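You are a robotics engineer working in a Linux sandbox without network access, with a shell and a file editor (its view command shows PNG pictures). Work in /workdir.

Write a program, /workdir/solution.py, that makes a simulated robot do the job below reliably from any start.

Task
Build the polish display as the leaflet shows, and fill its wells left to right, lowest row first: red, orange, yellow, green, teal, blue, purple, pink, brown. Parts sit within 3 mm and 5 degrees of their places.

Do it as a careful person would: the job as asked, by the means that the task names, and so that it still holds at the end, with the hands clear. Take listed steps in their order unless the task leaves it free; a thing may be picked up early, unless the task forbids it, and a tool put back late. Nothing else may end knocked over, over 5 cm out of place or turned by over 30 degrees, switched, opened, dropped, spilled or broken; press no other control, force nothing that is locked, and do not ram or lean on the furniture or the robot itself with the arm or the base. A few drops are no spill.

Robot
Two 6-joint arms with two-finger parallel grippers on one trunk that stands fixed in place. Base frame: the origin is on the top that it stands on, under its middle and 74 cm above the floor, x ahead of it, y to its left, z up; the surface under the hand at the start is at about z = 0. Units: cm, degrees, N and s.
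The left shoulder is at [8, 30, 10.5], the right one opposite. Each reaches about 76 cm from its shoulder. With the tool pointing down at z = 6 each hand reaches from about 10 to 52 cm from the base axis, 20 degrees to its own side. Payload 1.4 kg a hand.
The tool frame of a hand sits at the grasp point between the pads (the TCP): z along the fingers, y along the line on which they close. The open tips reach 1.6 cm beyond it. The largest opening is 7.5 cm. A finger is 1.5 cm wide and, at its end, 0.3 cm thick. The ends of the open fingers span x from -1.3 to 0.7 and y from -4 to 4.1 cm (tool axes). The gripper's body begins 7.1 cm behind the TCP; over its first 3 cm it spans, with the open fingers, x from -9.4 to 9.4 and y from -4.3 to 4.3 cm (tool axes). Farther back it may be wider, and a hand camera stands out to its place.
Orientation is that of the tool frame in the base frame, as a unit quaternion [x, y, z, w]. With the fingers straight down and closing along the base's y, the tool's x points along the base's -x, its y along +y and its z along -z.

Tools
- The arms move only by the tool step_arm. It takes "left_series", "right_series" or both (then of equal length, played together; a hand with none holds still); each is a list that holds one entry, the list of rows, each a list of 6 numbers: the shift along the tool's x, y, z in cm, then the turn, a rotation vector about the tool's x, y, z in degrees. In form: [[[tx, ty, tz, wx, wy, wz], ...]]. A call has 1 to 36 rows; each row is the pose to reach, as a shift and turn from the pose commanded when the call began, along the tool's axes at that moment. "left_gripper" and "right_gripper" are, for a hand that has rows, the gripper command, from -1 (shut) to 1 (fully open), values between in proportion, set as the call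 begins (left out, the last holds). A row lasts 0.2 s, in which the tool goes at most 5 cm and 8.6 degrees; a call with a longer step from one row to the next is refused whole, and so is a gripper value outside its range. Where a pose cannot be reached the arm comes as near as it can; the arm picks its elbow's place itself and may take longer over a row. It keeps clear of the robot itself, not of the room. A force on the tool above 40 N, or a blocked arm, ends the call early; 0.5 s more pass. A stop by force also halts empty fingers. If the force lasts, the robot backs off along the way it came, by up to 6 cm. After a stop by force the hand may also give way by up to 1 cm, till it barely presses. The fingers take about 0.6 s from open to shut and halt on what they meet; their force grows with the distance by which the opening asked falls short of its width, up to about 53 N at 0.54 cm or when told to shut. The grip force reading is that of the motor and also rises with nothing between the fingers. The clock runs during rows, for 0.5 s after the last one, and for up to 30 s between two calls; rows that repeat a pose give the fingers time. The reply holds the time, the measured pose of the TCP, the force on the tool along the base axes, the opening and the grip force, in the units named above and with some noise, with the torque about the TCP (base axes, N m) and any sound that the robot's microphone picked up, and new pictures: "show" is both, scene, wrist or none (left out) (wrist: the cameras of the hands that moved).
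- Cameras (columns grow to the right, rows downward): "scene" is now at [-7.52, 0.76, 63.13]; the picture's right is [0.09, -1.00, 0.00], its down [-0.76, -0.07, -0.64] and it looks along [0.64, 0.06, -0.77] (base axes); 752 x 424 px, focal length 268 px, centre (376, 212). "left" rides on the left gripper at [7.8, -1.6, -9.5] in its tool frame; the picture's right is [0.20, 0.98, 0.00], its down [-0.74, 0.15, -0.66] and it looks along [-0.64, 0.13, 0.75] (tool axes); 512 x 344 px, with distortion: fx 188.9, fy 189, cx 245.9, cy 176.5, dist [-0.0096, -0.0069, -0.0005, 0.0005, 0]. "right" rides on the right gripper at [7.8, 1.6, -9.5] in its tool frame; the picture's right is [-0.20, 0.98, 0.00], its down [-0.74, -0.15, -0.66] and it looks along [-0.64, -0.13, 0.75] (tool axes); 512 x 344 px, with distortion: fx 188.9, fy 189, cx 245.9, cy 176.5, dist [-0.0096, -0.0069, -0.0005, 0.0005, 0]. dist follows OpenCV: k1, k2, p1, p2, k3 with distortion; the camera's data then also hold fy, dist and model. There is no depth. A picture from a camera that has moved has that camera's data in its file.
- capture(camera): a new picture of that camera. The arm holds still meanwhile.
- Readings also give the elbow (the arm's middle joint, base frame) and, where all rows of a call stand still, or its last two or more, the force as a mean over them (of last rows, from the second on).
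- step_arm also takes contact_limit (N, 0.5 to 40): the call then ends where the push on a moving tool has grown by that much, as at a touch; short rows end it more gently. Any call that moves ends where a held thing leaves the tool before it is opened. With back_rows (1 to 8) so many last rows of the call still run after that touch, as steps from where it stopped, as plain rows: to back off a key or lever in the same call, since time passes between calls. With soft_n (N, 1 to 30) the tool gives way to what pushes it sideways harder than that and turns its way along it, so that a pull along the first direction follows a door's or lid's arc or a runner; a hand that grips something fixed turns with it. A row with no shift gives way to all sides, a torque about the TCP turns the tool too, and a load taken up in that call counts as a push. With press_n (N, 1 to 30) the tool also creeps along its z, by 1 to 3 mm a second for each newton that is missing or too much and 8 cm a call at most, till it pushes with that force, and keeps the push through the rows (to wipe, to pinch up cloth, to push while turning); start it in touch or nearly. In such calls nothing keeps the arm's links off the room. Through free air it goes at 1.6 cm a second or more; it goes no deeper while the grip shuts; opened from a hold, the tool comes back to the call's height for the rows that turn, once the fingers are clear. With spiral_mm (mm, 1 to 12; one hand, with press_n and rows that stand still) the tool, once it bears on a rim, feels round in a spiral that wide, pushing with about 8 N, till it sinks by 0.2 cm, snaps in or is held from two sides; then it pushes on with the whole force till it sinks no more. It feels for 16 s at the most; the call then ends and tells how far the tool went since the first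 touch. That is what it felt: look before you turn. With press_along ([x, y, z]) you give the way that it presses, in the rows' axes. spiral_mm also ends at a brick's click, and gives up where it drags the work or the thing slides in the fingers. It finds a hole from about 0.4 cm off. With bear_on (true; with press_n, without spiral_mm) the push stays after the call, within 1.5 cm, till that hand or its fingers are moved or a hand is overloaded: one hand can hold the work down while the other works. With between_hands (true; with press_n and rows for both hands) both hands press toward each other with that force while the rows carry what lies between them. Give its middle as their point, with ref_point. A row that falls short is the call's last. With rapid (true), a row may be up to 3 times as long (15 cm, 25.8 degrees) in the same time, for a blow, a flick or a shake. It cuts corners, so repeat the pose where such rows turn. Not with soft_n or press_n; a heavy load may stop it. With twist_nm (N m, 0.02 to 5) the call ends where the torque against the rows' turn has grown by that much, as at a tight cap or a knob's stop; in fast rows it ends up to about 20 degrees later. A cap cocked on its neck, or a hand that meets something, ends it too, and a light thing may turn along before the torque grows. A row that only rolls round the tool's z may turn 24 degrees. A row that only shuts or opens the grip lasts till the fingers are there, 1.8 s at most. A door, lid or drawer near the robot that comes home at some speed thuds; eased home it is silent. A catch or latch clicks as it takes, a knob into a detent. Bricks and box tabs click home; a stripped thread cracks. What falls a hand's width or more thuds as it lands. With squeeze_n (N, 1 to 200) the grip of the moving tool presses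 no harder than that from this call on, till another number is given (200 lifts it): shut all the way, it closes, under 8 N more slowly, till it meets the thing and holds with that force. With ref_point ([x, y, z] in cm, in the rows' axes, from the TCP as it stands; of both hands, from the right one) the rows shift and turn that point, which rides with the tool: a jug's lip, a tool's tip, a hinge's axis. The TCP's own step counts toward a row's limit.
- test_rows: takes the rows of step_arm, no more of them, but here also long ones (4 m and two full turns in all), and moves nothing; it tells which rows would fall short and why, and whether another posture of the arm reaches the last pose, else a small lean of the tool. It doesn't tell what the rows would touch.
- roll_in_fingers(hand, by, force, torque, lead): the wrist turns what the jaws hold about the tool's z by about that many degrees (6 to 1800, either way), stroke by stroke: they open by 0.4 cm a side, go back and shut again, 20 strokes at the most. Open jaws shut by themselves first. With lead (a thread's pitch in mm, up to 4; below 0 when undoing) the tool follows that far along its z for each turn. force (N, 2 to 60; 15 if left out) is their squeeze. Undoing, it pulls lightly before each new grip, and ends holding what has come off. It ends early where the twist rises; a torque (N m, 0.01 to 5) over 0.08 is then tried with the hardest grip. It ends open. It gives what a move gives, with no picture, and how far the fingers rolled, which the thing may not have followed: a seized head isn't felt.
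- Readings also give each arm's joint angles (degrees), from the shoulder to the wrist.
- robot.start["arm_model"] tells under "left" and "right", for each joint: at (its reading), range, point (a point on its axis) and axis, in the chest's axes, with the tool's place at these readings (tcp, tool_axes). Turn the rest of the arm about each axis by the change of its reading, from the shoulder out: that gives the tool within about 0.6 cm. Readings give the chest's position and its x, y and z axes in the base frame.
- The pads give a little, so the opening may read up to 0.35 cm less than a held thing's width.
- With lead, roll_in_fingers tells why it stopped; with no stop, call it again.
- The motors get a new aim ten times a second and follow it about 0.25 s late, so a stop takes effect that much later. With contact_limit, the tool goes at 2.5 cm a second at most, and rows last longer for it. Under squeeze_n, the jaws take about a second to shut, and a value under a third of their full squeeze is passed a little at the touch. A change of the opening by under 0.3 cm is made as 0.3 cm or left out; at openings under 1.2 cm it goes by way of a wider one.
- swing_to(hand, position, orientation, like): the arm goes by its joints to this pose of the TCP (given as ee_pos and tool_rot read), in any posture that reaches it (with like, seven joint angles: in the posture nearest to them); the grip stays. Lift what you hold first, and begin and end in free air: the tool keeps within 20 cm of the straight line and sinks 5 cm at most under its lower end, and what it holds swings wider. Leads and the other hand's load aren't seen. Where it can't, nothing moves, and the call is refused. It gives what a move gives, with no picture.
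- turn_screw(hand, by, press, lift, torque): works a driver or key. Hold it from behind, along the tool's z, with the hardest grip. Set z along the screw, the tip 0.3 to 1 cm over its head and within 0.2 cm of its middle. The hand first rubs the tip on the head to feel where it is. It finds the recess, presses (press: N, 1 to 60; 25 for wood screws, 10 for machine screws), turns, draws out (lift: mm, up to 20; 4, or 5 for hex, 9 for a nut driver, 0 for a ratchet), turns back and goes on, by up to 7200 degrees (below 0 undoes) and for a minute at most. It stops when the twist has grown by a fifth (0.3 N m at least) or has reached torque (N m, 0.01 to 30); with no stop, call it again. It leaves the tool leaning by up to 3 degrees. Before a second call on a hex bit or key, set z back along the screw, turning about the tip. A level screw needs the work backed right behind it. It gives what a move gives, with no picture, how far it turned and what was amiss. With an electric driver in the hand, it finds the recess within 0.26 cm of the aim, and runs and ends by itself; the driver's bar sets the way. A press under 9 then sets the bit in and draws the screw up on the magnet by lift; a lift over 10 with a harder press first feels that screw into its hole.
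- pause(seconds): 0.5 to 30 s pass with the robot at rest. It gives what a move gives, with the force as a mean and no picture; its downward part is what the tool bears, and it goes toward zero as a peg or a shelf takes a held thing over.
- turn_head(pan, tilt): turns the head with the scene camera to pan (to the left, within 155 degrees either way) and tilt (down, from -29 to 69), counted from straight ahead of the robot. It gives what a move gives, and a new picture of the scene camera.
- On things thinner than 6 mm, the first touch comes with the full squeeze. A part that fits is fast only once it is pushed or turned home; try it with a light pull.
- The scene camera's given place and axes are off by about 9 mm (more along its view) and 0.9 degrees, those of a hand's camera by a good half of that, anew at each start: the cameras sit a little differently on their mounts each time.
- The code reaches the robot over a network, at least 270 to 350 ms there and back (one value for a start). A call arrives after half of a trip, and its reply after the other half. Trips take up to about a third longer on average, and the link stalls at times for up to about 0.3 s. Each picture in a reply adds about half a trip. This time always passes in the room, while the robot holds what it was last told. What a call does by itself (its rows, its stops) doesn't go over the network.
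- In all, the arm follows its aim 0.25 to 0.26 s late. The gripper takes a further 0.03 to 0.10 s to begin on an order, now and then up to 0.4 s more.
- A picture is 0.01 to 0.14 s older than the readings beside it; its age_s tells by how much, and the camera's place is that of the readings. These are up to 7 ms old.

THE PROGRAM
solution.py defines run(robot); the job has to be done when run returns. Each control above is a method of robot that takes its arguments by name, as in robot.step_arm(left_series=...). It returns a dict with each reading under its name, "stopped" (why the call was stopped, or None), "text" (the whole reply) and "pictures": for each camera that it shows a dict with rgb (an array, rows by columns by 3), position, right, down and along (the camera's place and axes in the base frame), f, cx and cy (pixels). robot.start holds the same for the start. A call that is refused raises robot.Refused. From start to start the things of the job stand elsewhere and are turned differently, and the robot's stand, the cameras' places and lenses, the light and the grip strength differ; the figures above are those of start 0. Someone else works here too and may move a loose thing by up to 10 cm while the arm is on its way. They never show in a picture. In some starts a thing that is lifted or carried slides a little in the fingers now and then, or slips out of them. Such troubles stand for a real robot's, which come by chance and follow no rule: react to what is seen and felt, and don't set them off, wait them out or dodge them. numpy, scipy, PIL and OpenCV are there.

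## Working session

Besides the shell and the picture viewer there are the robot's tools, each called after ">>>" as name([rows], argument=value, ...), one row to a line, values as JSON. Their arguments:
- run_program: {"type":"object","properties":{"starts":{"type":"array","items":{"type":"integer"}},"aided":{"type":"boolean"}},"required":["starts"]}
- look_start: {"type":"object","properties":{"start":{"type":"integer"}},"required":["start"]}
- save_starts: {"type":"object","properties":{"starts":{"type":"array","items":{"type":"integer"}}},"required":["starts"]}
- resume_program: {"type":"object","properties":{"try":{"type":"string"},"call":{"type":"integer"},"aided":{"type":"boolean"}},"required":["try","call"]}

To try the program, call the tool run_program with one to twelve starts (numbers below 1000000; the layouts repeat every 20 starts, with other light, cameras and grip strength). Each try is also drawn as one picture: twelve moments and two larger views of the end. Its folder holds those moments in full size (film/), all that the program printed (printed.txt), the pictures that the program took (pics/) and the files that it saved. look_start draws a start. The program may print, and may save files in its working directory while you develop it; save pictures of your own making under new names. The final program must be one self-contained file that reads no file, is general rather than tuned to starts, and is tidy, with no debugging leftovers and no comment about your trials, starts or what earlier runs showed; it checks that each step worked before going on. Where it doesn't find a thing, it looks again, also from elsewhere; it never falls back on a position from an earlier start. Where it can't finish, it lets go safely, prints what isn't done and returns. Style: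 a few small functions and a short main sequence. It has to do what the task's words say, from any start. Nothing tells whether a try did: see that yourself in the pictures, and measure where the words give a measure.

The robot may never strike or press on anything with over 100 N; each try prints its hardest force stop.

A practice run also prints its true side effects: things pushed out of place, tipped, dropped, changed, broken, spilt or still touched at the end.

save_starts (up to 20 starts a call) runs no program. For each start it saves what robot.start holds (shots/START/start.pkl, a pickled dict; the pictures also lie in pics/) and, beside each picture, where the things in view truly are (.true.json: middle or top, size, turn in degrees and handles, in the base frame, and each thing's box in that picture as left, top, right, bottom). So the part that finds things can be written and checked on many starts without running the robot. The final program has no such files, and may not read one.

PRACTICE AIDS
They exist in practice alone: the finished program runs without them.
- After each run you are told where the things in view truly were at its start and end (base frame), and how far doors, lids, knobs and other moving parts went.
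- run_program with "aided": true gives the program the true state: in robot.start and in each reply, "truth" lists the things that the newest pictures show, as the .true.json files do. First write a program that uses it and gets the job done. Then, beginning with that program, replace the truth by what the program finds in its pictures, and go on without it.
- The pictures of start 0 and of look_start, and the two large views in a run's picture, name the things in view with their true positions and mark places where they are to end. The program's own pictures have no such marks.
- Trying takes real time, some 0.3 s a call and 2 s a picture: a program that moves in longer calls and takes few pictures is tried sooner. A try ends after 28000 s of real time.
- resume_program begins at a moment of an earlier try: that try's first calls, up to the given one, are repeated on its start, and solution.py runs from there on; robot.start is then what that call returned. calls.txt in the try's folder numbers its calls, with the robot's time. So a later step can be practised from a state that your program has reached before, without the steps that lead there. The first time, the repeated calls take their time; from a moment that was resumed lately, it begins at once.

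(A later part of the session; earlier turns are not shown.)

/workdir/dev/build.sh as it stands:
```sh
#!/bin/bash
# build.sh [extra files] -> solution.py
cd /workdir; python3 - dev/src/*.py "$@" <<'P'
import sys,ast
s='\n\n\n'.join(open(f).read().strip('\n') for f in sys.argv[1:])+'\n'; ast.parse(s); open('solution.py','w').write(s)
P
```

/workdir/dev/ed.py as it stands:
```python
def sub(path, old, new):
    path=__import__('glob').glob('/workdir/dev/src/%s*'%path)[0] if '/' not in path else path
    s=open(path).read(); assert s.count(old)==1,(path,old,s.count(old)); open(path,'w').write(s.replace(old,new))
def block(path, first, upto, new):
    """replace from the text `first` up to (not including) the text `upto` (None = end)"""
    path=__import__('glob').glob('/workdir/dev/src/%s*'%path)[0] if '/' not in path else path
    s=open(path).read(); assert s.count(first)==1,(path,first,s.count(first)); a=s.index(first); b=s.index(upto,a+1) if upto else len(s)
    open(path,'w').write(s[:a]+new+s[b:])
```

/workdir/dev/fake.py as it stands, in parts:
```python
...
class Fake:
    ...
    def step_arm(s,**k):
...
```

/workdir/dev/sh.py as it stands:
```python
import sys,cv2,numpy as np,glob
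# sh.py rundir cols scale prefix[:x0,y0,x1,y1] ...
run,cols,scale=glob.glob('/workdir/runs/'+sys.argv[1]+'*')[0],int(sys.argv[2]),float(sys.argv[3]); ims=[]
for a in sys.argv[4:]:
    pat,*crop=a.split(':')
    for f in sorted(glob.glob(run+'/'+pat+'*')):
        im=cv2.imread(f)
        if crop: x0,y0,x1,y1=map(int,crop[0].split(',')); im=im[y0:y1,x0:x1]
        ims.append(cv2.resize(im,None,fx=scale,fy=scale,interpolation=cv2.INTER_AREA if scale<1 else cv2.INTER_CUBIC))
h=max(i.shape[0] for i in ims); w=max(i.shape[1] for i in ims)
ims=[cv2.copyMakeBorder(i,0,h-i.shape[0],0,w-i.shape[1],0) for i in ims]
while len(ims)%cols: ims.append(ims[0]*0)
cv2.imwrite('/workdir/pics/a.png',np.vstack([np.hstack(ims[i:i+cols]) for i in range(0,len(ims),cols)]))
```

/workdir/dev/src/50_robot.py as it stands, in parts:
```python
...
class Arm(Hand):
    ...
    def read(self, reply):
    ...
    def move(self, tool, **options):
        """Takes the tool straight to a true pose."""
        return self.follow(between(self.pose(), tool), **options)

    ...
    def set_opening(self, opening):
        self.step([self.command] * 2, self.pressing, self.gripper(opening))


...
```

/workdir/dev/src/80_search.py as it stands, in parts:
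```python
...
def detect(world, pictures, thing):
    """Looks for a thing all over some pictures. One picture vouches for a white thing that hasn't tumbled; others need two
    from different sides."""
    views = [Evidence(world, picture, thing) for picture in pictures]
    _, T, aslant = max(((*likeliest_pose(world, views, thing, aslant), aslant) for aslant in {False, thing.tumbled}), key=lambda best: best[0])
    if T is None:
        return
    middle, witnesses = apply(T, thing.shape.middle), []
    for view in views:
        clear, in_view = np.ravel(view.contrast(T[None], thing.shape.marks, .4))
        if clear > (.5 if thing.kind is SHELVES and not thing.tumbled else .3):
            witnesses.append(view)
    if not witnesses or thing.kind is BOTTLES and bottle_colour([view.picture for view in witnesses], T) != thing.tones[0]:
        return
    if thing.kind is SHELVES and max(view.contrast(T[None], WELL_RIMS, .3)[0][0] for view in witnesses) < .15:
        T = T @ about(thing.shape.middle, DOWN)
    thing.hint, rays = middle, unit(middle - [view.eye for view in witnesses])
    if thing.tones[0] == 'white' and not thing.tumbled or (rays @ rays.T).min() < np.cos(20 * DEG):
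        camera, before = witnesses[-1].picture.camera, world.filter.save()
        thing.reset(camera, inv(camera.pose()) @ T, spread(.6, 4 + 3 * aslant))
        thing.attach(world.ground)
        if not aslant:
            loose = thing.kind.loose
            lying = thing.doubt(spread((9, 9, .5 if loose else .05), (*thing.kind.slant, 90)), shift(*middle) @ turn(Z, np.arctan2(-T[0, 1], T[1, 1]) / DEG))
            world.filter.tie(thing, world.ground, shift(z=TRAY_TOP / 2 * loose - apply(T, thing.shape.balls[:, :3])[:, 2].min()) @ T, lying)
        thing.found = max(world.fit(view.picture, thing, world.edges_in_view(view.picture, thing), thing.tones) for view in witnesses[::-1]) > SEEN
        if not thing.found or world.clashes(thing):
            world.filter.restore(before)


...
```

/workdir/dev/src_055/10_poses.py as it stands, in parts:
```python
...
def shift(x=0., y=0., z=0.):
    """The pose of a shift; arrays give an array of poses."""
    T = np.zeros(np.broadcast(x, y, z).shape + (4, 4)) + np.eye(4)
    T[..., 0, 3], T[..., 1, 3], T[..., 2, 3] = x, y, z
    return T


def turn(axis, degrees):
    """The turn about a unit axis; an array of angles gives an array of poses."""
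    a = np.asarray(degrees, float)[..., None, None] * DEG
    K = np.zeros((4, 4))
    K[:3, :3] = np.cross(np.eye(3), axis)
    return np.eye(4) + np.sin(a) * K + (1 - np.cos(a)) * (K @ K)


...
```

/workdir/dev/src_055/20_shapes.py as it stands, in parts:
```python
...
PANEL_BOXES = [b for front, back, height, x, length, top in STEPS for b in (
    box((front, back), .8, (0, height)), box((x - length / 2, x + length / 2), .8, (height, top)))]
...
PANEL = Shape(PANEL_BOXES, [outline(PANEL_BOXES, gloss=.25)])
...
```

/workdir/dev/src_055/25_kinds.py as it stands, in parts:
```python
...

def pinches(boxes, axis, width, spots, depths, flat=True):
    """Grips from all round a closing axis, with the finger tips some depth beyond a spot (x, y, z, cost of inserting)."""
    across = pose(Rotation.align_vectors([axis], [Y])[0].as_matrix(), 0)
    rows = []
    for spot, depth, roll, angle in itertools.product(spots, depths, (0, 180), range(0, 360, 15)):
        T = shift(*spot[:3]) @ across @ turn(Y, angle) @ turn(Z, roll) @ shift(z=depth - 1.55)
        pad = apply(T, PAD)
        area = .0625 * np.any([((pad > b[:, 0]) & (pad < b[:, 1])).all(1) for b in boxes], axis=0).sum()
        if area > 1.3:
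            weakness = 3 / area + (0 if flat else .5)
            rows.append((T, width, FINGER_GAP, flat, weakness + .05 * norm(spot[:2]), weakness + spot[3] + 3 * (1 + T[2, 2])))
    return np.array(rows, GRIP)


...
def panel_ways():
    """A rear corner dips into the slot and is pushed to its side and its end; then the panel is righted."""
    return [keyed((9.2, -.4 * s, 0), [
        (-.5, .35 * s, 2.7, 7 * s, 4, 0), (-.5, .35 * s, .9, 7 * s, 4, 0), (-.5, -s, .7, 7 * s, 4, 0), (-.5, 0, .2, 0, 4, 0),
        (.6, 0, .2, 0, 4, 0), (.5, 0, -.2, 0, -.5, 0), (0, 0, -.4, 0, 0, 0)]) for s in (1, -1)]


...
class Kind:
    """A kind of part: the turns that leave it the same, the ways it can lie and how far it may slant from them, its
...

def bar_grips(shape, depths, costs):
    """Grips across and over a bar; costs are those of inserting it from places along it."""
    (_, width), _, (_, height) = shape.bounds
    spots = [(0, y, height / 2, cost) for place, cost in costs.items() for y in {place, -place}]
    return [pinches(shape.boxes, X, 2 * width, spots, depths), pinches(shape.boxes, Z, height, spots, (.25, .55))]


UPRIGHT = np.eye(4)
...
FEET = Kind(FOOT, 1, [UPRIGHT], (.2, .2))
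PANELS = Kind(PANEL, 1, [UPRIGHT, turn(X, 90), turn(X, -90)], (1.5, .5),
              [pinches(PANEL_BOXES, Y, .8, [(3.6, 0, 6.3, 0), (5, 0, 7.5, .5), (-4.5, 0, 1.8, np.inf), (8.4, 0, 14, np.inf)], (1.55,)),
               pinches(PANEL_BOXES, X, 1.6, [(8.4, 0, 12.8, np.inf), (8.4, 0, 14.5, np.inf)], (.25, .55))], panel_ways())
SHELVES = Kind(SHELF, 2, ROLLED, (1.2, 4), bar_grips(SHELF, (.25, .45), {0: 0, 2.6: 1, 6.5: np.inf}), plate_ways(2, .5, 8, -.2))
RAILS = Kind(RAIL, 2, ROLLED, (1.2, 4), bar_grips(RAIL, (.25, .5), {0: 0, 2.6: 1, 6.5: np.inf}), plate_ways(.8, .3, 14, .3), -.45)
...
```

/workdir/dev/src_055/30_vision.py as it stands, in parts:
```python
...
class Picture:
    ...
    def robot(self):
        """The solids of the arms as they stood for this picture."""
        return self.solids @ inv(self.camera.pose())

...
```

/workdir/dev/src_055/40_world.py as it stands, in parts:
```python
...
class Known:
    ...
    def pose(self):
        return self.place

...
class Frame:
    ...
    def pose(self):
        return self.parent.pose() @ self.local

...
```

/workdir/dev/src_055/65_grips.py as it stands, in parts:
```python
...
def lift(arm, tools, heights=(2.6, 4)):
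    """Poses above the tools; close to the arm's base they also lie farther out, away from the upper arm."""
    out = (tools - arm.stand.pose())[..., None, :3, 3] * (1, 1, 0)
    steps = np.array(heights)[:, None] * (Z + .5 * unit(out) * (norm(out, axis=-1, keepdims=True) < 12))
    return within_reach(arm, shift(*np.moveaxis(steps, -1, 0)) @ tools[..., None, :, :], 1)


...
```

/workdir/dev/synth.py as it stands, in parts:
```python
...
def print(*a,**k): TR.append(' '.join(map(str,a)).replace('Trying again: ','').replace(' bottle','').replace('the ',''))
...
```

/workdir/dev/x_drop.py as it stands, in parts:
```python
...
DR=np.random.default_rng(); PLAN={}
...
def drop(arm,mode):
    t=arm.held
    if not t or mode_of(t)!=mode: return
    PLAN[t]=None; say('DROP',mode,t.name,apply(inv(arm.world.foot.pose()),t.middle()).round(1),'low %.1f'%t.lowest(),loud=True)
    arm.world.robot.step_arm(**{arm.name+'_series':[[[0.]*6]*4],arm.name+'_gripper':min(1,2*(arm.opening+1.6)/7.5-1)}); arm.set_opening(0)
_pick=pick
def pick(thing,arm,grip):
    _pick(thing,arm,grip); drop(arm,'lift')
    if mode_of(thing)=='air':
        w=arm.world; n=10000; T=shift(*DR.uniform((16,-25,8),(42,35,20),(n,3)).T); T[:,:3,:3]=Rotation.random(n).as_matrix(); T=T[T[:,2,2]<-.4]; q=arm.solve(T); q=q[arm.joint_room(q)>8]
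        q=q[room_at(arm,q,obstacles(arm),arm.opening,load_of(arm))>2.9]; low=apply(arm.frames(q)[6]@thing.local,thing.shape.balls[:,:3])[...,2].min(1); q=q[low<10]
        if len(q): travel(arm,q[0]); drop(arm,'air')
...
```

```bash
cd /workdir; grep -v "  see \|  target" runs/057_start141/log.txt | sed -n '/DROP/,$p' | cut -c1-190 | head -30; cat dev/t61.py; grep -v "  see \|  target" runs/057_start143/log.txt | sed -n '/DROP/,$p' | cut -c1-190 | head -30
```

```text
[32] DROP air side panel [-6.3 13.8 14.5] low 6.4
[32] [32] DROP air side panel [-6.3 13.8 14.5] low 6.4
[34] insert left side panel
[47]   !! insert the side panel is not in the fingers as expected
[47] Trying again: the side panel is not in the fingers as expected.
[47] put_down left
[54] search
[57]   detect-lp False 0.43 [38.5  6.6 10.4] [0. 0. 1.]
[57]   detect side panel hint [38.48  6.58 10.37]  3.1s
[58]   detect-lp False 0.49 [16.3  7.   0.9] [0. 1. 0.]
[58]   detect-lp True 0.48 [16.   7.1  1.1] [ 0.15  0.98 -0.09]
[58]   detect side panel hint [16.26  7.    0.9 ]  7.6s
[60]   detect-lp False 0.47 [16.2  7.   1.2] [0. 1. 0.]
[60]   detect-lp True 0.47 [16.1  7.   0.8] [ 0.08  0.99 -0.1 ]
[60]   detect side panel FOUND T[16.4, 6.9, 0.6] y-25 t95 d[-0.2   0.14  0.42] t90  15.3s
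[60]   -> plan_pick None 0s
[60]   -> plan_pick None 0s
[60]   -> plan_pick None 0s
[60]   -> plan_pick None 0s
[60]   -> plan_pick None 0s
[60]   -> plan_pick None 0s
[60]   -> plan_pick None 0s
[60]   -> plan_pick None 0s
[60]   -> plan_pick None 0s
[60]   -> plan_pick None 0s
[60]   -> plan_pick None 0s
[60]   -> plan_pick None 0s
[60] Trying again: no grip fits the side panel.
[60]   -> plan_pick None 0s
[60]   -> plan_pick None 0s
# t61.py RUN:CALL:name ... : why no grip fits
import sys; A=sys.argv[1:]
exec(open('/workdir/dev/rp.py').read())
s=open('/workdir/dev/why.py').read(); exec(s[s.index('BN='):s.index('_fr=')])
from collections import Counter
def gname(g): G=g['pose']; return '%s%.1f/%d@(%.1f,%.1f,%.1f)'%('' if g['flat'] else 'c',g['width'],round(np.degrees(np.arccos(np.clip(-G[2,2],-1,1)))),*G[:3,3])
def state(a):
    run,n,name=a.split(':')
    for w,_,t,r in replay(run,int(n),int(n)): pass
    th,seat=[(t,s) for ts,s in w.steps for t in ts if t.name.startswith(name) and (t.seat is None or len(ts)==1)][0]
    return w,th,seat
def why(w,th,seat):
    t=true_of(w,th); print(th.name,th.middle().round(1),'in foot',apply(inv(w.foot.pose()),th.middle()).round(1),'up',th.pose()[2,:3].round(2),'low %.1f'%th.lowest(),t and (t['centre'],t['tilt']),np.round(misfit(w,th,seat),2))
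    g=th.kind.grips; ins=inserting_table(w,th,seat)
    for a in w.arms:
        pc=picking_costs(a,th,g,.7); q=a.solve(approach(a,th.pose()@g['pose'])); jr=a.joint_room(q).min(1); floor=min(.8,th.lowest())+.1
        room=np.min([room_at(a,q[:,k],obstacles(a,floor=floor),g['width']+1.4,enough=1.5) for k in range(q.shape[1])],0)
        print(' ',a.name,'pickable',np.isfinite(pc).sum(),'direct',np.isfinite(pc+ins[a]).sum(),'reach',(jr>3).sum(),'room',(room>.15).sum())
        for i in np.argsort(-np.minimum(room,jr/10))[:4]:
            k=np.argmin([room_at(a,q[i,k][None],obstacles(a,floor=floor),g['width'][i]+1.4)[0] for k in range(q.shape[1])])
            print('    ',gname(g[i]),'jr %.0f room %.2f k%d'%(jr[i],room[i],k),*explain(a,q[i,k],g['width'][i]+1.4,floor=floor))
    for gp in (.7,.4): t0=time.time(); p=plan_pick(w,th,seat,gp); print('  plan',gp,p and (p[0].name,gname(p[1])),'%.0fs'%(time.time()-t0))
if __name__=='__main__':
    for a in A: print(a); why(*state(a))
[28] DROP air side panel [ -7.1 -14.3  17.6] low 6.9
[28] [28] DROP air side panel [ -7.1 -14.3  17.6] low 6.9
[30] insert left side panel
[32]   !! insert the side panel met something on the way
[32] Trying again: the side panel met something on the way.
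[32] put_down left
[37] STOP stopped in row 13 (left hand): the force on the tool changed by as much as was asked; the 
[39] search
[42]   detect-lp False 0.39 [22.1 16.1 10.3] [0. 0. 1.]
[42]   detect side panel hint [22.08 16.15 10.35]  2.5s
[43]   detect-lp False 0.50 [21.8 16.1 10.5] [0. 0. 1.]
[43]   detect-lp True 0.40 [37.9 21.8  8.6] [-0.52  0.34  0.78]
[43]   detect side panel hint [21.84 16.06 10.47]  9.3s
[45]   detect-lp False 0.56 [22.  16.1 10.1] [0. 0. 1.]
[45]   detect-lp True 0.43 [44.3 26.4  0.5] [ 0.57 -0.53 -0.63]
[45]   detect side panel FOUND T[22.0, 16.2, 10.1] y-160 t0 d[ 0.05 -0.07 -0.12] t0  12.2s
[45]   -> plan_pick left 0.8/45@(3.6,0.0,6.3) 0s
[45] close_in left side panel 0.8/45@(3.6,0.0,6.3)
[52]   -> close_in w 0.74 err [ 0.01  0.03  0.02  0.26 -0.04  0.05] T[21.9, 16.2, 10.1] y-160 t0 d[ 0.1   0.01 -0.14] t0 7s
[53] insert left side panel
[63]   -> misfit [ 0.16 -0.02  0.29] [ 0.08  0.09 -0.03  0.16  0.07 -0.23] T[39.7, 24.8, 10.6] y-96 t0 d[ 0.08  0.03 -0.09] t0 0s
[66]   -> misfit [0.05 0.02 0.21] [ 0.02 -0.03 -0.01  0.09  0.18 -0.08] T[39.7, 24.8, 10.6] y-96 t0 d[ 0.04 -0.08 -0.06] t0 0s
[66]   -> confirm OK 1s
[66]   -> plan_pick left 0.8/45@(3.6,0.0,6.3) 0s
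[66] close_in left side panel 0.8/45@(3.6,0.0,6.3)
[77]   -> close_in w 0.74 err [-0.09 -0.02  0.08  0.01 -0.14  0.13] T[34.9, 53.9, 11.0] y-91 t1 d[-0.11 -0.01 -0.06] t0 7s
[82] DROP air side panel [ -7.3 -13.7  17.3] low 5.6
[82] [82] DROP air side panel [ -7.3 -13.7  17.3] low 5.6
[84] insert left side panel
[99]   -> misfit [0.08 0.07 0.2 ] [ 0.07 -0.02  0.05 -0.1   0.17  0.06] T[37.9, 7.3, 10.6] y-96 t0 d[ 0.16 -0.12 -0.01] t0 0s
```

```bash
cd /workdir; python3 dev/t61.py 057_start141:60:side 2>&1 | cut -c1-200; python3 dev/sh.py 057_start141 2 .6 d060_left d060_right d058_scene 2>&1 | tail -1; ls runs/057_start141/d06*
```

```text
057_start141:60:side
side panel [16.2  7.   1. ] in foot [-22.1  -6.2   0.9] up [ 0.  1. -0.] low 0.6 None [ 29.21   0.95 112.34]
  left pickable 0 direct 0 reach 32 room 0
     1.6/90@(8.4,1.0,12.8) jr 17 room -0.23 k0 [-66.  18.   5. -23.  -0.  85.] [(-0.23, 'f+', 'table'), (-0.22, 'f-', 'table'), (0.37, 'f+', 'side panel2')]
     1.6/90@(8.4,1.0,12.8) jr 17 room -0.23 k0 [-81.  19.   3. -22.  -0. -79.] [(-0.23, 'f-', 'table'), (-0.22, 'f+', 'table'), (0.4, 'f-', 'side panel2')]
     1.6/120@(8.4,1.1,12.2) jr 12 room -0.23 k0 [-52.  28.   1. -19. -28.  69.] [(-0.23, 'f+', 'side panel2'), (-0.19, 'f+', 'table'), (-0.18, 'f-', 'table')]
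     1.6/90@(8.4,1.0,14.5) jr 18 room -0.23 k0 [-69.  18.   5. -23.  -0.  88.] [(-0.23, 'f+', 'table'), (-0.22, 'f-', 'table'), (0.7, 'f+', 'side panel2')]
  right pickable 0 direct 0 reach 33 room 0
     1.6/90@(8.4,1.0,12.8) jr 16 room -0.23 k0 [ 65.  16.   6. -23.  -0. -45.] [(-0.23, 'f+', 'table'), (-0.22, 'f-', 'table'), (0.37, 'f+', 'side panel2')]
     1.6/120@(8.4,1.1,12.2) jr 3 room -0.23 k0 [ 56.  40. -18.   3.  17. -32.] [(-0.23, 'f+', 'side panel2'), (-0.19, 'f+', 'table'), (-0.18, 'f-', 'table')]
     1.6/90@(8.4,1.0,14.5) jr 17 room -0.23 k0 [ 67.  14.   9. -23.  -0. -47.] [(-0.23, 'f+', 'table'), (-0.22, 'f-', 'table'), (0.7, 'f+', 'side panel2')]
     1.6/90@(8.4,1.0,14.5) jr -1 room -0.23 k0 [ 81.   3.  22. -25.  -0. 119.] [(-0.23, 'f-', 'table'), (-0.22, 'f+', 'table'), (0.7, 'f+', 'side panel2')]
  plan 0.7 None 0s
  plan 0.4 None 0s
runs/057_start141/d060_left.jpg
```

View /workdir/runs/057_start141/film/11_301s.png

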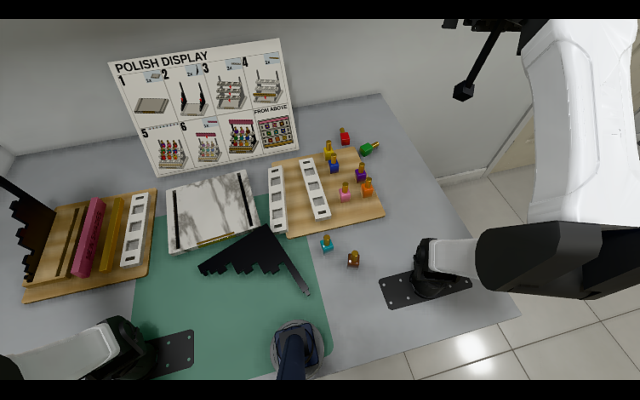

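```bash
cd /workdir; cat > /tmp/e.py <<'E'
exec(open('/workdir/dev/ed.py').read())
sub('25',"def pinches(boxes, axis, width, spots, depths, flat=True):","def pinches(boxes, axis, width, spots, depths, flat=True, least_area=1.3):")
sub('25',"if area > 1.3:","if area > least_area:")
block('25',"PANELS = Kind(","SHELVES = Kind(","PANELS = Kind(PANEL, 1, [UPRIGHT, turn(X, 90), turn(X, -90)], (1.5, .5), panel_grips(), panel_ways())\n")
sub('25',"def bar_grips(",'''def panel_grips():
    """Grips on a panel's faces and, for one that lies flat, on its edges."""
    edges = [(X, 1.6, (8.4, 0, z)) for z in (12.8, 14.5, 17)] + [(X, 6.6, (5.9, 0, 9.3)), (Z, 4.8, (-4.9, 0, 2.4))]
    return ([pinches(PANEL_BOXES, Y, .8, [(3.6, 0, 6.3, 0), (5, 0, 7.5, .5), (-4.5, 0, 1.8, np.inf), (8.4, 0, 14, np.inf)], (1.55,))]
            + [pinches(PANEL_BOXES, axis, width, [(*spot, np.inf)], (.12, .3), least_area=.7) for axis, width, spot in edges])


def bar_grips(''')
sub('80',"(*thing.kind.slant, 90)), shift","(*np.maximum(thing.kind.slant, 3 * thing.tumbled), 90)), shift")
E
python3 /tmp/e.py; python3 dev/t61.py 057_start141:60:side 2>&1 | cut -c1-200; python3 - <<'E'
exec(open('/workdir/dev/lib.py').read())
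print(len(PANELS.grips), [(w,(PANELS.grips['width']==w).sum()) for w in np.unique(PANELS.grips['width'])])
E
```

```text
057_start141:60:side
side panel [16.2  7.   1. ] in foot [-22.1  -6.2   0.9] up [ 0.  1. -0.] low 0.6 None [ 29.21   0.95 112.34]
  left pickable 0 direct 0 reach 96 room 0
     1.6/105@(8.4,1.4,12.4) jr 16 room 0.06 k0 [-58.  21.   4. -21. -15.  77.] [(0.06, 'f+', 'table'), (0.07, 'f-', 'table'), (0.37, 'f+', 'side panel2')]
     1.6/105@(8.4,1.4,14.1) jr 17 room 0.05 k0 [-61.  20.   5. -23. -15.  80.] [(0.05, 'f+', 'table'), (0.06, 'f-', 'table'), (0.63, 'f+', 'side panel2')]
     6.6/105@(5.9,1.4,8.9) jr 15 room 0.05 k0 [-51.  19.   7. -21. -14.  70.] [(0.05, 'f+', 'table'), (0.08, 'f-', 'table'), (0.37, 'f+', 'side panel2')]
     6.6/75@(5.9,1.4,9.7) jr 17 room 0.05 k0 [-83.  16.  10. -23.  15. -76.] [(0.05, 'f-', 'table'), (0.08, 'f+', 'table'), (0.53, 'f-', 'side panel2')]
  right pickable 0 direct 0 reach 87 room 0
     1.6/105@(8.4,1.4,12.4) jr 7 room 0.06 k0 [ 60.  27.  -6. -10.   9. -39.] [(0.06, 'f+', 'table'), (0.07, 'f-', 'table'), (0.37, 'f+', 'side panel2')]
     1.6/105@(8.4,1.4,14.1) jr 8 room 0.05 k0 [ 61.  25.  -2. -12.  10. -41.] [(0.05, 'f+', 'table'), (0.06, 'f-', 'table'), (0.63, 'f+', 'side panel2')]
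     6.6/105@(5.9,1.4,8.9) jr 8 room 0.05 k0 [ 59.  36. -20.  -5.   9. -38.] [(0.05, 'f+', 'table'), (0.08, 'f-', 'table'), (0.37, 'f+', 'side panel2')]
     1.6/105@(8.4,1.4,16.6) jr 7 room 0.04 k0 [ 64.  21.   3. -14.  10. -44.] [(0.04, 'f+', 'table'), (0.05, 'f-', 'table'), (0.7, 'f+', 'side panel2')]
  plan 0.7 None 0s
  plan 0.4 ('right', '1.6/90@(8.4,1.2,12.8)') 0s
592 [(np.float64(0.8), np.int64(192)), (np.float64(1.6), np.int64(240)), (np.float64(4.8), np.int64(80)), (np.float64(6.6), np.int64(80))]
```

```bash
cd /workdir; cat > /tmp/e.py <<'E'
exec(open('/workdir/dev/ed.py').read())
sub('25',"(.12, .3), least_area=.7)","(.3,), least_area=.9)")
sub('/workdir/dev/x_drop.py',"""    arm.world.robot.step_arm(""","""    if t.kind is PANELS:
        arm.world.robot.step_arm(**{arm.name+'_series':[[[0.]*6]*6],arm.name+'_gripper':1.}); arm.held=None
        up=lift(arm,arm.pose(),(2,4,7,10,13,16))[-1]; arm.move(up); arm.held=t; arm.set_opening(0); return
    arm.world.robot.step_arm(""")
sub('/workdir/dev/x_drop.py',"q=q[low<10]","q=q[(low<10) if thing.kind is not PANELS else (low>4)&(low<16)]")
sub('/workdir/dev/x_drop.py',"DR.uniform((16,-25,8),(42,35,20),(n,3))","DR.uniform((16,-25,8),(42,35,20),(n,3)) if thing.kind is not PANELS else DR.uniform((25,0,14),(45,40,28),(n,3))")
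sub('/workdir/dev/x_drop.py',"shift(*DR.uniform((16,-25,8)","shift(*(DR.uniform((16,-25,8)")
sub('/workdir/dev/x_drop.py',"(45,40,28),(n,3)).T)","(45,40,28),(n,3))).T)")
E
python3 /tmp/e.py; python3 dev/t61.py 057_start141:60:side 2>&1 | tail -2 | cut -c1-200; cat > /tmp/cfg.py <<'E'
CHANCE={PANELS:1}; MODES=dict(air=5,hover=2)
_ls=list_steps
def list_steps(w): return _ls(w)[:2]
E
dev/build.sh dev/x_dbg.py dev/x_drop.py /tmp/cfg.py
```

```text
  plan 0.7 None 0s
  plan 0.4 ('right', '1.6/90@(8.4,1.2,12.8)') 0s
```

>>> run_program(starts=[144,145,146,147], aided=true)

```text
start 144: the program ran to its end; ended at 836 s after 177 calls; force stops 0; side effects: none; picture: runs/058_start144/film.png
truly, at the start (base frame, cm): marble display foot middle [37.6, 4.8, 0.9], turned -92.0 degrees; stepped side panel middle [34.1, 43.4, 11.0], turned -93.0 degrees; stepped side panel middle [33.8, 38.0, 11.0], turned -93.0 degrees; white display shelf middle [33.0, 22.8, 1.6], turned -3.0 degrees; square red gel bottle middle [37.3, -29.2, 4.0], turned -90.0 degrees; square orange gel bottle middle [32.1, -35.4, 4.0], turned -90.0 degrees; square yellow gel bottle middle [47.7, -29.2, 4.0], turned -90.0 degrees; white display shelf middle [37.3, -15.0, 1.6], turned 0.0 degrees; square green gel bottle middle [42.5, -35.4, 4.0], turned -90.0 degrees; square teal gel bottle middle [20.9, -20.8, 3.2], turned -167.0 degrees; square blue gel bottle middle [42.5, -29.2, 4.0], turned -90.0 degrees; white display shelf middle [37.3, -22.2, 1.6], turned 0.0 degrees; square purple gel bottle middle [55.6, -32.6, 1.3], turned -170.0 degrees; square pink gel bottle middle [32.1, -29.2, 4.0], turned -90.0 degrees; gold front rail middle [33.3, 28.4, 1.7], turned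 -3.0 degrees; pink header sign middle [33.5, 33.0, 2.6], turned -3.0 degrees
truly, at the end (base frame, cm): marble display foot middle [37.6, 4.8, 0.9], turned -92.0 degrees; stepped side panel middle [37.3, -4.0, 10.6], turned -92.0 degrees; stepped side panel middle [38.0, 13.5, 10.6], turned -92.0 degrees; white display shelf middle [33.0, 22.8, 1.6], turned -3.0 degrees; square red gel bottle middle [37.3, -29.2, 4.0], turned -90.0 degrees; square orange gel bottle middle [32.1, -35.4, 4.0], turned -90.0 degrees; square yellow gel bottle middle [47.7, -29.2, 4.0], turned -90.0 degrees; white display shelf middle [37.3, -15.0, 1.6], turned 0.0 degrees; square green gel bottle middle [42.5, -35.4, 4.0], turned -90.0 degrees; square teal gel bottle middle [20.9, -20.8, 3.2], turned -167.0 degrees; square blue gel bottle middle [42.5, -29.2, 4.0], turned -90.0 degrees; white display shelf middle [37.3, -22.2, 1.6], turned 0.0 degrees; square purple gel bottle middle [55.6, -32.6, 1.3], turned -170.0 degrees; square pink gel bottle middle [32.1, -29.2, 4.0], turned -90.0 degrees; square brown gel bottle middle [20.8, -41.0, 3.2], turned -174.0 degrees; gold front rail middle [33.6, 26.5, 1.7], turned 2.0 degrees
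[29] [29] DROP hover side panel [ 0.1  7.9 15.3] low 4.6
[32] Trying again: the side panel slipped out of the fingers.
[94] [94] DROP air side panel [-10.2  23.4  20.8] low 8.2
[97] Trying again: the side panel slipped out of the fingers.
[177] Not in place: shelf, shelf, shelf, rail, red bottle, orange bottle, yellow bottle, green bottle, teal bottle, blue bottle, purple bottle, pink bottle, brown bottle, header.
[177] seated 2 misses 2 clock 835.5 real 635 MB 500

start 145: the program ran to its end; ended at 566 s after 157 calls; force stops 0; side effects: none; picture: runs/058_start145/film.png
truly, at the start (base frame, cm): marble display foot middle [35.3, 1.4, 0.9], turned -88.0 degrees; stepped side panel middle [35.7, 45.6, 11.0], turned -87.0 degrees; stepped side panel middle [35.9, 40.2, 11.0], turned -87.0 degrees; white display shelf middle [28.9, 25.6, 1.6], turned -178.0 degrees; square red gel bottle middle [36.9, -29.4, 4.0], turned -87.0 degrees; square orange gel bottle middle [32.0, -35.8, 4.0], turned -87.0 degrees; square yellow gel bottle middle [54.8, -29.5, 1.3], turned -97.0 degrees; white display shelf middle [36.3, -15.2, 1.6], turned 3.0 degrees; square green gel bottle middle [47.7, -42.7, 1.3], turned 178.0 degrees; square teal gel bottle middle [15.9, -20.3, 3.2], turned 164.0 degrees; square blue gel bottle middle [44.7, -29.9, 4.0], turned -103.0 degrees; white display shelf middle [36.6, -22.4, 1.6], turned 3.0 degrees; square purple gel bottle middle [37.2, -35.6, 4.0], turned -87.0 degrees; square pink gel bottle middle [31.7, -29.6, 4.0], turned -87.0 degrees; square brown gel bottle middle [17.9, -33.1, 3.2], turned -118.0 degrees; gold front rail middle [36.4, 30.6, 1.7], turned 3.0 degrees
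truly, at the end (base frame, cm): marble display foot middle [35.3, 1.4, 0.9], turned -88.0 degrees; stepped side panel middle [35.6, -7.4, 10.6], turned -88.0 degrees; stepped side panel middle [35.0, 10.2, 10.6], turned -88.0 degrees; white display shelf middle [28.9, 25.7, 1.6], turned -178.0 degrees; square red gel bottle middle [36.9, -29.4, 4.0], turned -87.0 degrees; square orange gel bottle middle [32.0, -35.8, 4.0], turned -87.0 degrees; square yellow gel bottle middle [54.8, -29.5, 1.3], turned -97.0 degrees; white display shelf middle [36.3, -15.2, 1.6], turned 3.0 degrees; square green gel bottle middle [47.7, -42.7, 1.3], turned 178.0 degrees; square teal gel bottle middle [15.9, -20.3, 3.2], turned 164.0 degrees; square blue gel bottle middle [44.7, -29.9, 4.0], turned -103.0 degrees; white display shelf middle [36.6, -22.4, 1.6], turned 3.0 degrees; square purple gel bottle middle [37.2, -35.6, 4.0], turned -87.0 degrees; square pink gel bottle middle [31.7, -29.6, 4.0], turned -87.0 degrees; square brown gel bottle middle [17.9, -33.1, 3.2], turned -118.0 degrees; gold front rail middle [36.4, 30.5, 1.7], turned 3.0 degrees
[28] [28] DROP air side panel [-5.7 19.4 22.3] low 9.5
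[31] Trying again: the side panel slipped out of the fingers.
[87] [87] DROP hover side panel [ 0.4 -7.7 15.3] low 4.6
[90] Trying again: the side panel slipped out of the fingers.
[101] Trying again: that grip no longer fits the side panel.
[157] Not in place: shelf, shelf, shelf, rail, red bottle, orange bottle, yellow bottle, green bottle, teal bottle, blue bottle, purple bottle, pink bottle, brown bottle, header.
[157] seated 2 misses 3 clock 565.8 real 415 MB 494

start 146: the program ran to its end; ended at 536 s after 142 calls; force stops 0; side effects: none; picture: runs/058_start146/film.png
truly, at the start (base frame, cm): marble display foot middle [31.2, 10.0, 0.9], turned -89.0 degrees; stepped side panel middle [27.3, 48.6, 11.0], turned -84.0 degrees; stepped side panel middle [27.9, 43.2, 11.0], turned -84.0 degrees; white display shelf middle [29.4, 28.1, 1.6], turned 6.0 degrees; square red gel bottle middle [30.5, -24.2, 4.0], turned -89.0 degrees; square orange gel bottle middle [25.4, -30.5, 4.0], turned -89.0 degrees; square yellow gel bottle middle [48.4, -17.7, 1.3], turned 39.0 degrees; white display shelf middle [29.0, -9.2, 1.6], turned -169.0 degrees; square green gel bottle middle [46.7, -33.5, 3.2], turned 37.0 degrees; square teal gel bottle middle [17.9, -16.8, 4.0], turned 8.0 degrees; square blue gel bottle middle [38.8, -30.1, 4.0], turned 58.0 degrees; white display shelf middle [30.4, -17.2, 1.6], turned 1.0 degrees; square purple gel bottle middle [30.6, -30.4, 4.0], turned -89.0 degrees; square pink gel bottle middle [25.3, -24.3, 4.0], turned -89.0 degrees; gold front rail middle [38.9, 34.5, 1.7], turned 0.0 degrees; pink header sign middle [28.4, 38.3, 2.6], turned 6.0 degrees
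truly, at the end (base frame, cm): marble display foot middle [31.2, 10.0, 0.9], turned -89.0 degrees; stepped side panel middle [31.3, 1.2, 10.6], turned -89.0 degrees; stepped side panel middle [31.0, 18.8, 10.6], turned -89.0 degrees; white display shelf middle [29.4, 28.1, 1.6], turned 6.0 degrees; square red gel bottle middle [30.5, -24.2, 4.0], turned -89.0 degrees; square orange gel bottle middle [25.4, -30.5, 4.0], turned -89.0 degrees; square yellow gel bottle middle [48.4, -17.7, 1.3], turned 39.0 degrees; white display shelf middle [29.0, -9.2, 1.6], turned -169.0 degrees; square green gel bottle middle [46.7, -33.5, 3.2], turned 37.0 degrees; square teal gel bottle middle [17.9, -16.8, 4.0], turned 8.0 degrees; square blue gel bottle middle [38.8, -30.1, 4.0], turned 58.0 degrees; white display shelf middle [30.4, -17.2, 1.6], turned 1.0 degrees; square purple gel bottle middle [30.6, -30.4, 4.0], turned -89.0 degrees; square pink gel bottle middle [25.3, -24.3, 4.0], turned -89.0 degrees; gold front rail middle [38.9, 34.5, 1.7], turned 0.0 degrees; pink header sign middle [28.4, 38.3, 2.6], turned 6.0 degrees
[29] [29] DROP air side panel [-0.7 -3.  23.7] low 12.7
[32] Trying again: the side panel slipped out of the fingers.
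[88] [88] DROP air side panel [-6.8 -6.8 20.6] low 8.4
[91] Trying again: the side panel slipped out of the fingers.
[142] Not in place: shelf, shelf, shelf, rail, red bottle, orange bottle, yellow bottle, green bottle, teal bottle, blue bottle, purple bottle, pink bottle, brown bottle, header.
[142] seated 2 misses 2 clock 535.6 real 393 MB 490

start 147: the program ran to its end; ended at 764 s after 174 calls; force stops 0; side effects: none; picture: runs/058_start147/film.png
truly, at the start (base frame, cm): marble display foot middle [35.5, 14.3, 0.9], turned -90.0 degrees; stepped side panel middle [34.0, 53.3, 11.0], turned -91.0 degrees; stepped side panel middle [33.9, 47.9, 11.0], turned -91.0 degrees; white display shelf middle [33.5, 32.7, 1.6], turned -1.0 degrees; square red gel bottle middle [37.3, -19.2, 4.0], turned -90.0 degrees; square orange gel bottle middle [32.1, -25.4, 4.0], turned -90.0 degrees; square yellow gel bottle middle [55.2, -28.9, 1.2], turned -89.0 degrees; white display shelf middle [36.3, -3.9, 1.6], turned -167.0 degrees; square green gel bottle middle [43.8, -26.9, 4.0], turned 70.0 degrees; square teal gel bottle middle [16.8, -14.2, 3.2], turned -61.0 degrees; square blue gel bottle middle [42.5, -19.2, 4.0], turned -90.0 degrees; white display shelf middle [37.3, -12.2, 1.6], turned 0.0 degrees; square purple gel bottle middle [37.3, -25.4, 4.0], turned -90.0 degrees; square pink gel bottle middle [32.1, -19.2, 4.0], turned -90.0 degrees; square brown gel bottle middle [9.2, -16.8, 3.2], turned 40.0 degrees; gold front rail middle [36.0, 37.6, 1.7], turned 175.0 degrees
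truly, at the end (base frame, cm): marble display foot middle [35.5, 14.3, 0.9], turned -90.0 degrees; stepped side panel middle [35.5, 5.5, 10.6], turned -90.0 degrees; stepped side panel middle [35.6, 23.1, 10.6], turned -90.0 degrees; white display shelf middle [33.5, 32.7, 1.6], turned -1.0 degrees; square red gel bottle middle [37.3, -19.2, 4.0], turned -90.0 degrees; square orange gel bottle middle [32.1, -25.4, 4.0], turned -90.0 degrees; square yellow gel bottle middle [55.2, -28.9, 1.2], turned -89.0 degrees; white display shelf middle [36.3, -3.9, 1.6], turned -167.0 degrees; square green gel bottle middle [43.8, -26.9, 4.0], turned 70.0 degrees; square teal gel bottle middle [16.8, -14.2, 3.2], turned -61.0 degrees; square blue gel bottle middle [42.5, -19.2, 4.0], turned -90.0 degrees; white display shelf middle [37.3, -12.2, 1.6], turned 0.0 degrees; square purple gel bottle middle [37.3, -25.4, 4.0], turned -90.0 degrees; square pink gel bottle middle [32.1, -19.2, 4.0], turned -90.0 degrees; square brown gel bottle middle [9.2, -16.8, 3.2], turned 40.0 degrees; gold front rail middle [36.0, 37.6, 1.7], turned 175.0 degrees
[33] [33] DROP air side panel [-5.3 11.7 22.8] low 12.8
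[36] Trying again: the side panel slipped out of the fingers.
[120] [120] DROP hover side panel [ 0.2 -7.8 15.5] low 4.6
[123] Trying again: the side panel slipped out of the fingers.
[146] Trying again: that grip cannot bring the side panel to its seat.
[174] Not in place: shelf, shelf, shelf, rail, red bottle, orange bottle, yellow bottle, green bottle, teal bottle, blue bottle, purple bottle, pink bottle, brown bottle, header.
[174] seated 2 misses 3 clock 764.0 real 580 MB 537
```

```bash
cd /workdir; for s in 144 145 146 147; do echo == $s; grep -v "  see \|  target\|detect-lp\|hint\|plan_pick\|misfit" runs/058_start$s/log.txt | sed -n '/DROP/,$p' | grep -v "\] \[\|slipped\|Not in\|insert left\|seated" | cut -c1-135 | sed 's/err \[[^]]*\]//; s/side panel//' | head -24; done
```

```text
== 144
[29] DROP hover  [ 0.1  7.9 15.3] low 4.6
[32] search
[40]   detect  FOUND T[37.1, 3.4, 2.2] y135 t90 d[0.07 0.21 0.15] t90  17.7s
[40] close_in right  4.8/90@(-5.2,1.2,2.4)
[50]   -> close_in w 4.63  T[37.0, 3.7, 2.2] y41 t90 d[0.25 0.33 0.52] t89 12s
[51] hand_over right [ 49.  19. -24. -41.  39.  10.]
[54] close_in left  0.8/45@(3.6,0.0,6.3)
[63]   -> close_in w 0.74  T[20.1, 12.9, 16.7] y90 t73 d[0.3  0.08 0.14] t72 11s
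[82]   -> confirm OK 1s
[82] close_in left  0.8/45@(3.6,0.0,6.3)
[91]   -> close_in w 0.74  T[34.1, 43.3, 11.0] y-93 t0 d[-0.08  0.38 -0.04] t0 7s
[94] DROP air  [-10.2  23.4  20.8] low 8.2
[97] search
[127]   detect  FOUND T[26.3, 23.8, 3.9] y-88 t75 d[0.1  0.25 0.06] t74  16.6s
[127] close_in left  1.6/105@(8.4,1.2,12.5)
[134]   -> close_in w 1.54  T[26.3, 23.8, 3.9] y-88 t75 d[0.1  0.28 0.04] t74 9s
[135] hand_over left [-46.   1.   7. -46.  -7. -79.]
[138] close_in right  0.8/165@(-4.5,0.0,1.8)
[145]   -> close_in w 0.77  T[40.3, -4.3, 18.4] y-78 t113 d[ 0.38  0.29 -0.04] t113 8s
[147] hand_over right [  69.   -5.   41. -137.  -10.   53.]
[150] close_in left  0.8/45@(3.6,0.0,6.3)
[159]   -> close_in w 0.74  T[33.8, 15.0, 24.1] y-46 t71 d[0.17 0.14 0.07] t70 13s
[174]   -> confirm OK 3s
== 145
[28] DROP air  [-5.7 19.4 22.3] low 9.5
[31] search
[37]   detect  FOUND T[24.9, 24.1, 3.0] y92 t88 d[ 0.7   0.17 -2.03] t88  26.3s
[37] close_in left  1.6/90@(8.4,1.2,12.8)
[44]   -> close_in w 1.64  T[24.8, 24.0, 2.9] y92 t88 d[ 0.37  0.23 -1.78] t89 10s
[45] hand_over left [-13.  -5.   7. -23. -26. 109.]
[48] close_in right  0.8/45@(3.6,0.0,6.3)
[56]   -> close_in w 0.75  T[27.8, 12.8, 13.4] y-69 t58 d[0.36 0.28 0.1 ] t59 11s
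[58] insert right 
[74]   -> confirm OK 1s
[74] close_in left  0.8/45@(3.6,0.0,6.3)
[81]   -> close_in w 0.75  T[35.7, 45.6, 11.0] y-87 t0 d[ 0.15  0.09 -0.12] t0 6s
[87] DROP hover  [ 0.4 -7.7 15.3] low 4.6
[90] search
[96]   detect  FOUND T[35.2, 1.4, 6.5] y-88 t63 d[ 1.12  0.96 -0.52] t69  21.0s
[96] close_in right  4.8/90@(-4.9,-1.2,2.4)
[101]   !! close_in that grip no longer fits the 
[101] Trying again: that grip no longer fits the .
[101] close_in right  6.6/90@(5.9,-1.2,9.3)
[109]   -> close_in w 6.53  T[35.1, 1.4, 6.5] y-88 t63 d[ 0.3  -0.05  0.01] t62 9s
[110] hand_over right [ 16.  11.  15. -73.  46. -60.]
[111] close_in left  0.8/165@(-4.5,0.0,1.8)
[123]   -> close_in w 0.78  T[41.8, -1.4, 17.0] y-110 t93 d[ 0.3   0.05 -0.01] t92 14s
[125] hand_over left [ -56.    5.   32. -139.  -34.  -93.]
== 146
[29] DROP air  [-0.7 -3.  23.7] low 12.7
[32] search
[38]   detect  FOUND T[23.6, 9.5, 2.2] y-102 t90 d[-0.34  0.22 -0.16] t90  21.3s
[38] close_in right  1.6/90@(8.4,1.2,14.5)
[50]   -> close_in w 1.54  T[23.6, 9.4, 2.2] y62 t90 d[-0.29  0.31 -0.08] t89 15s
[51] hand_over right [ 32.  -8.   9. -10.  14. -35.]
[52] close_in left  0.8/45@(3.6,0.0,6.3)
[60]   -> close_in w 0.75  T[28.4, -3.8, 13.7] y91 t89 d[-0.1   0.27  0.08] t88 10s
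[74]   -> confirm OK 1s
[74] close_in left  0.8/45@(3.6,0.0,6.3)
[84]   -> close_in w 0.75  T[27.3, 48.6, 11.0] y-84 t0 d[-0.74  0.29 -0.05] t0 8s
[88] DROP air  [-6.8 -6.8 20.6] low 8.4
[91] search
[98]   detect  FOUND T[21.2, 3.6, 2.2] y-94 t90 d[-0.19  0.13  0.03] t90  17.9s
[98] close_in right  4.8/90@(-4.6,-1.2,2.4)
[107]   -> close_in w 4.64  T[21.3, 3.6, 2.2] y-117 t90 d[-0.33  0.1  -0.03] t90 12s
[108] hand_over right [ 45.   3.  22. -61.  46. -77.]
[110] close_in left  0.8/45@(3.6,0.0,6.3)
[117]   -> close_in w 0.75  T[28.3, 9.5, 15.8] y-91 t46 d[-0.22  0.21 -0.  ] t46 9s
[138]   -> confirm OK 2s
== 147
[33] DROP air  [-5.3 11.7 22.8] low 12.8
[36] search
[57]   detect  FOUND T[28.8, 34.4, 4.0] y107 t92 d[-0.52  0.51 -0.04] t91  22.2s
[57] close_in left  6.6/90@(5.9,1.2,9.3)
[64]   -> close_in w 6.51  T[28.8, 34.4, 4.0] y107 t92 d[-0.5   0.56  0.1 ] t90 10s
[65] hand_over left [-63. -24.  20. -17. -12. -69.]
[66] close_in right  0.8/135@(-4.5,0.0,1.8)
[73]   -> close_in w 0.78  T[22.3, 4.7, 13.1] y-92 t107 d[-0.17  0.35  0.29] t107 9s
[75] hand_over right [ 74.  -8.  32. -97. -21.  23.]
[79] close_in left  0.8/45@(3.6,0.0,6.3)
[86]   -> close_in w 0.74  T[29.9, 15.8, 15.8] y-30 t67 d[-0.29  0.42  0.12] t66 9s
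[105]   -> confirm OK 1s
[105] close_in left  0.8/45@(3.6,0.0,6.3)
[114]   -> close_in w 0.74  T[34.0, 53.3, 11.0] y-91 t0 d[-0.88  0.66 -0.04] t0 7s
[120] DROP hover  [ 0.2 -7.8 15.5] low 4.6
[123] search
[129]   detect  FOUND T[35.2, 14.3, 6.5] y-90 t63 d[-0.3   0.37  0.18] t61  15.7s
[129] close_in left  6.6/45@(5.9,-0.9,10.2)
[137]   -> close_in w 6.51  T[35.3, 14.3, 6.5] y-91 t63 d[-0.23  0.42 -0.05] t62 10s
[138] put_down left
[146] Trying again: that grip cannot bring the  to its seat.
[146] close_in left  0.8/45@(3.6,0.0,6.3)
[155]   -> close_in w 0.74  T[16.7, 13.7, 10.1] y154 t0 d[-0.21  0.42 -0.02] t1 7s
[171]   -> confirm OK 1s
```

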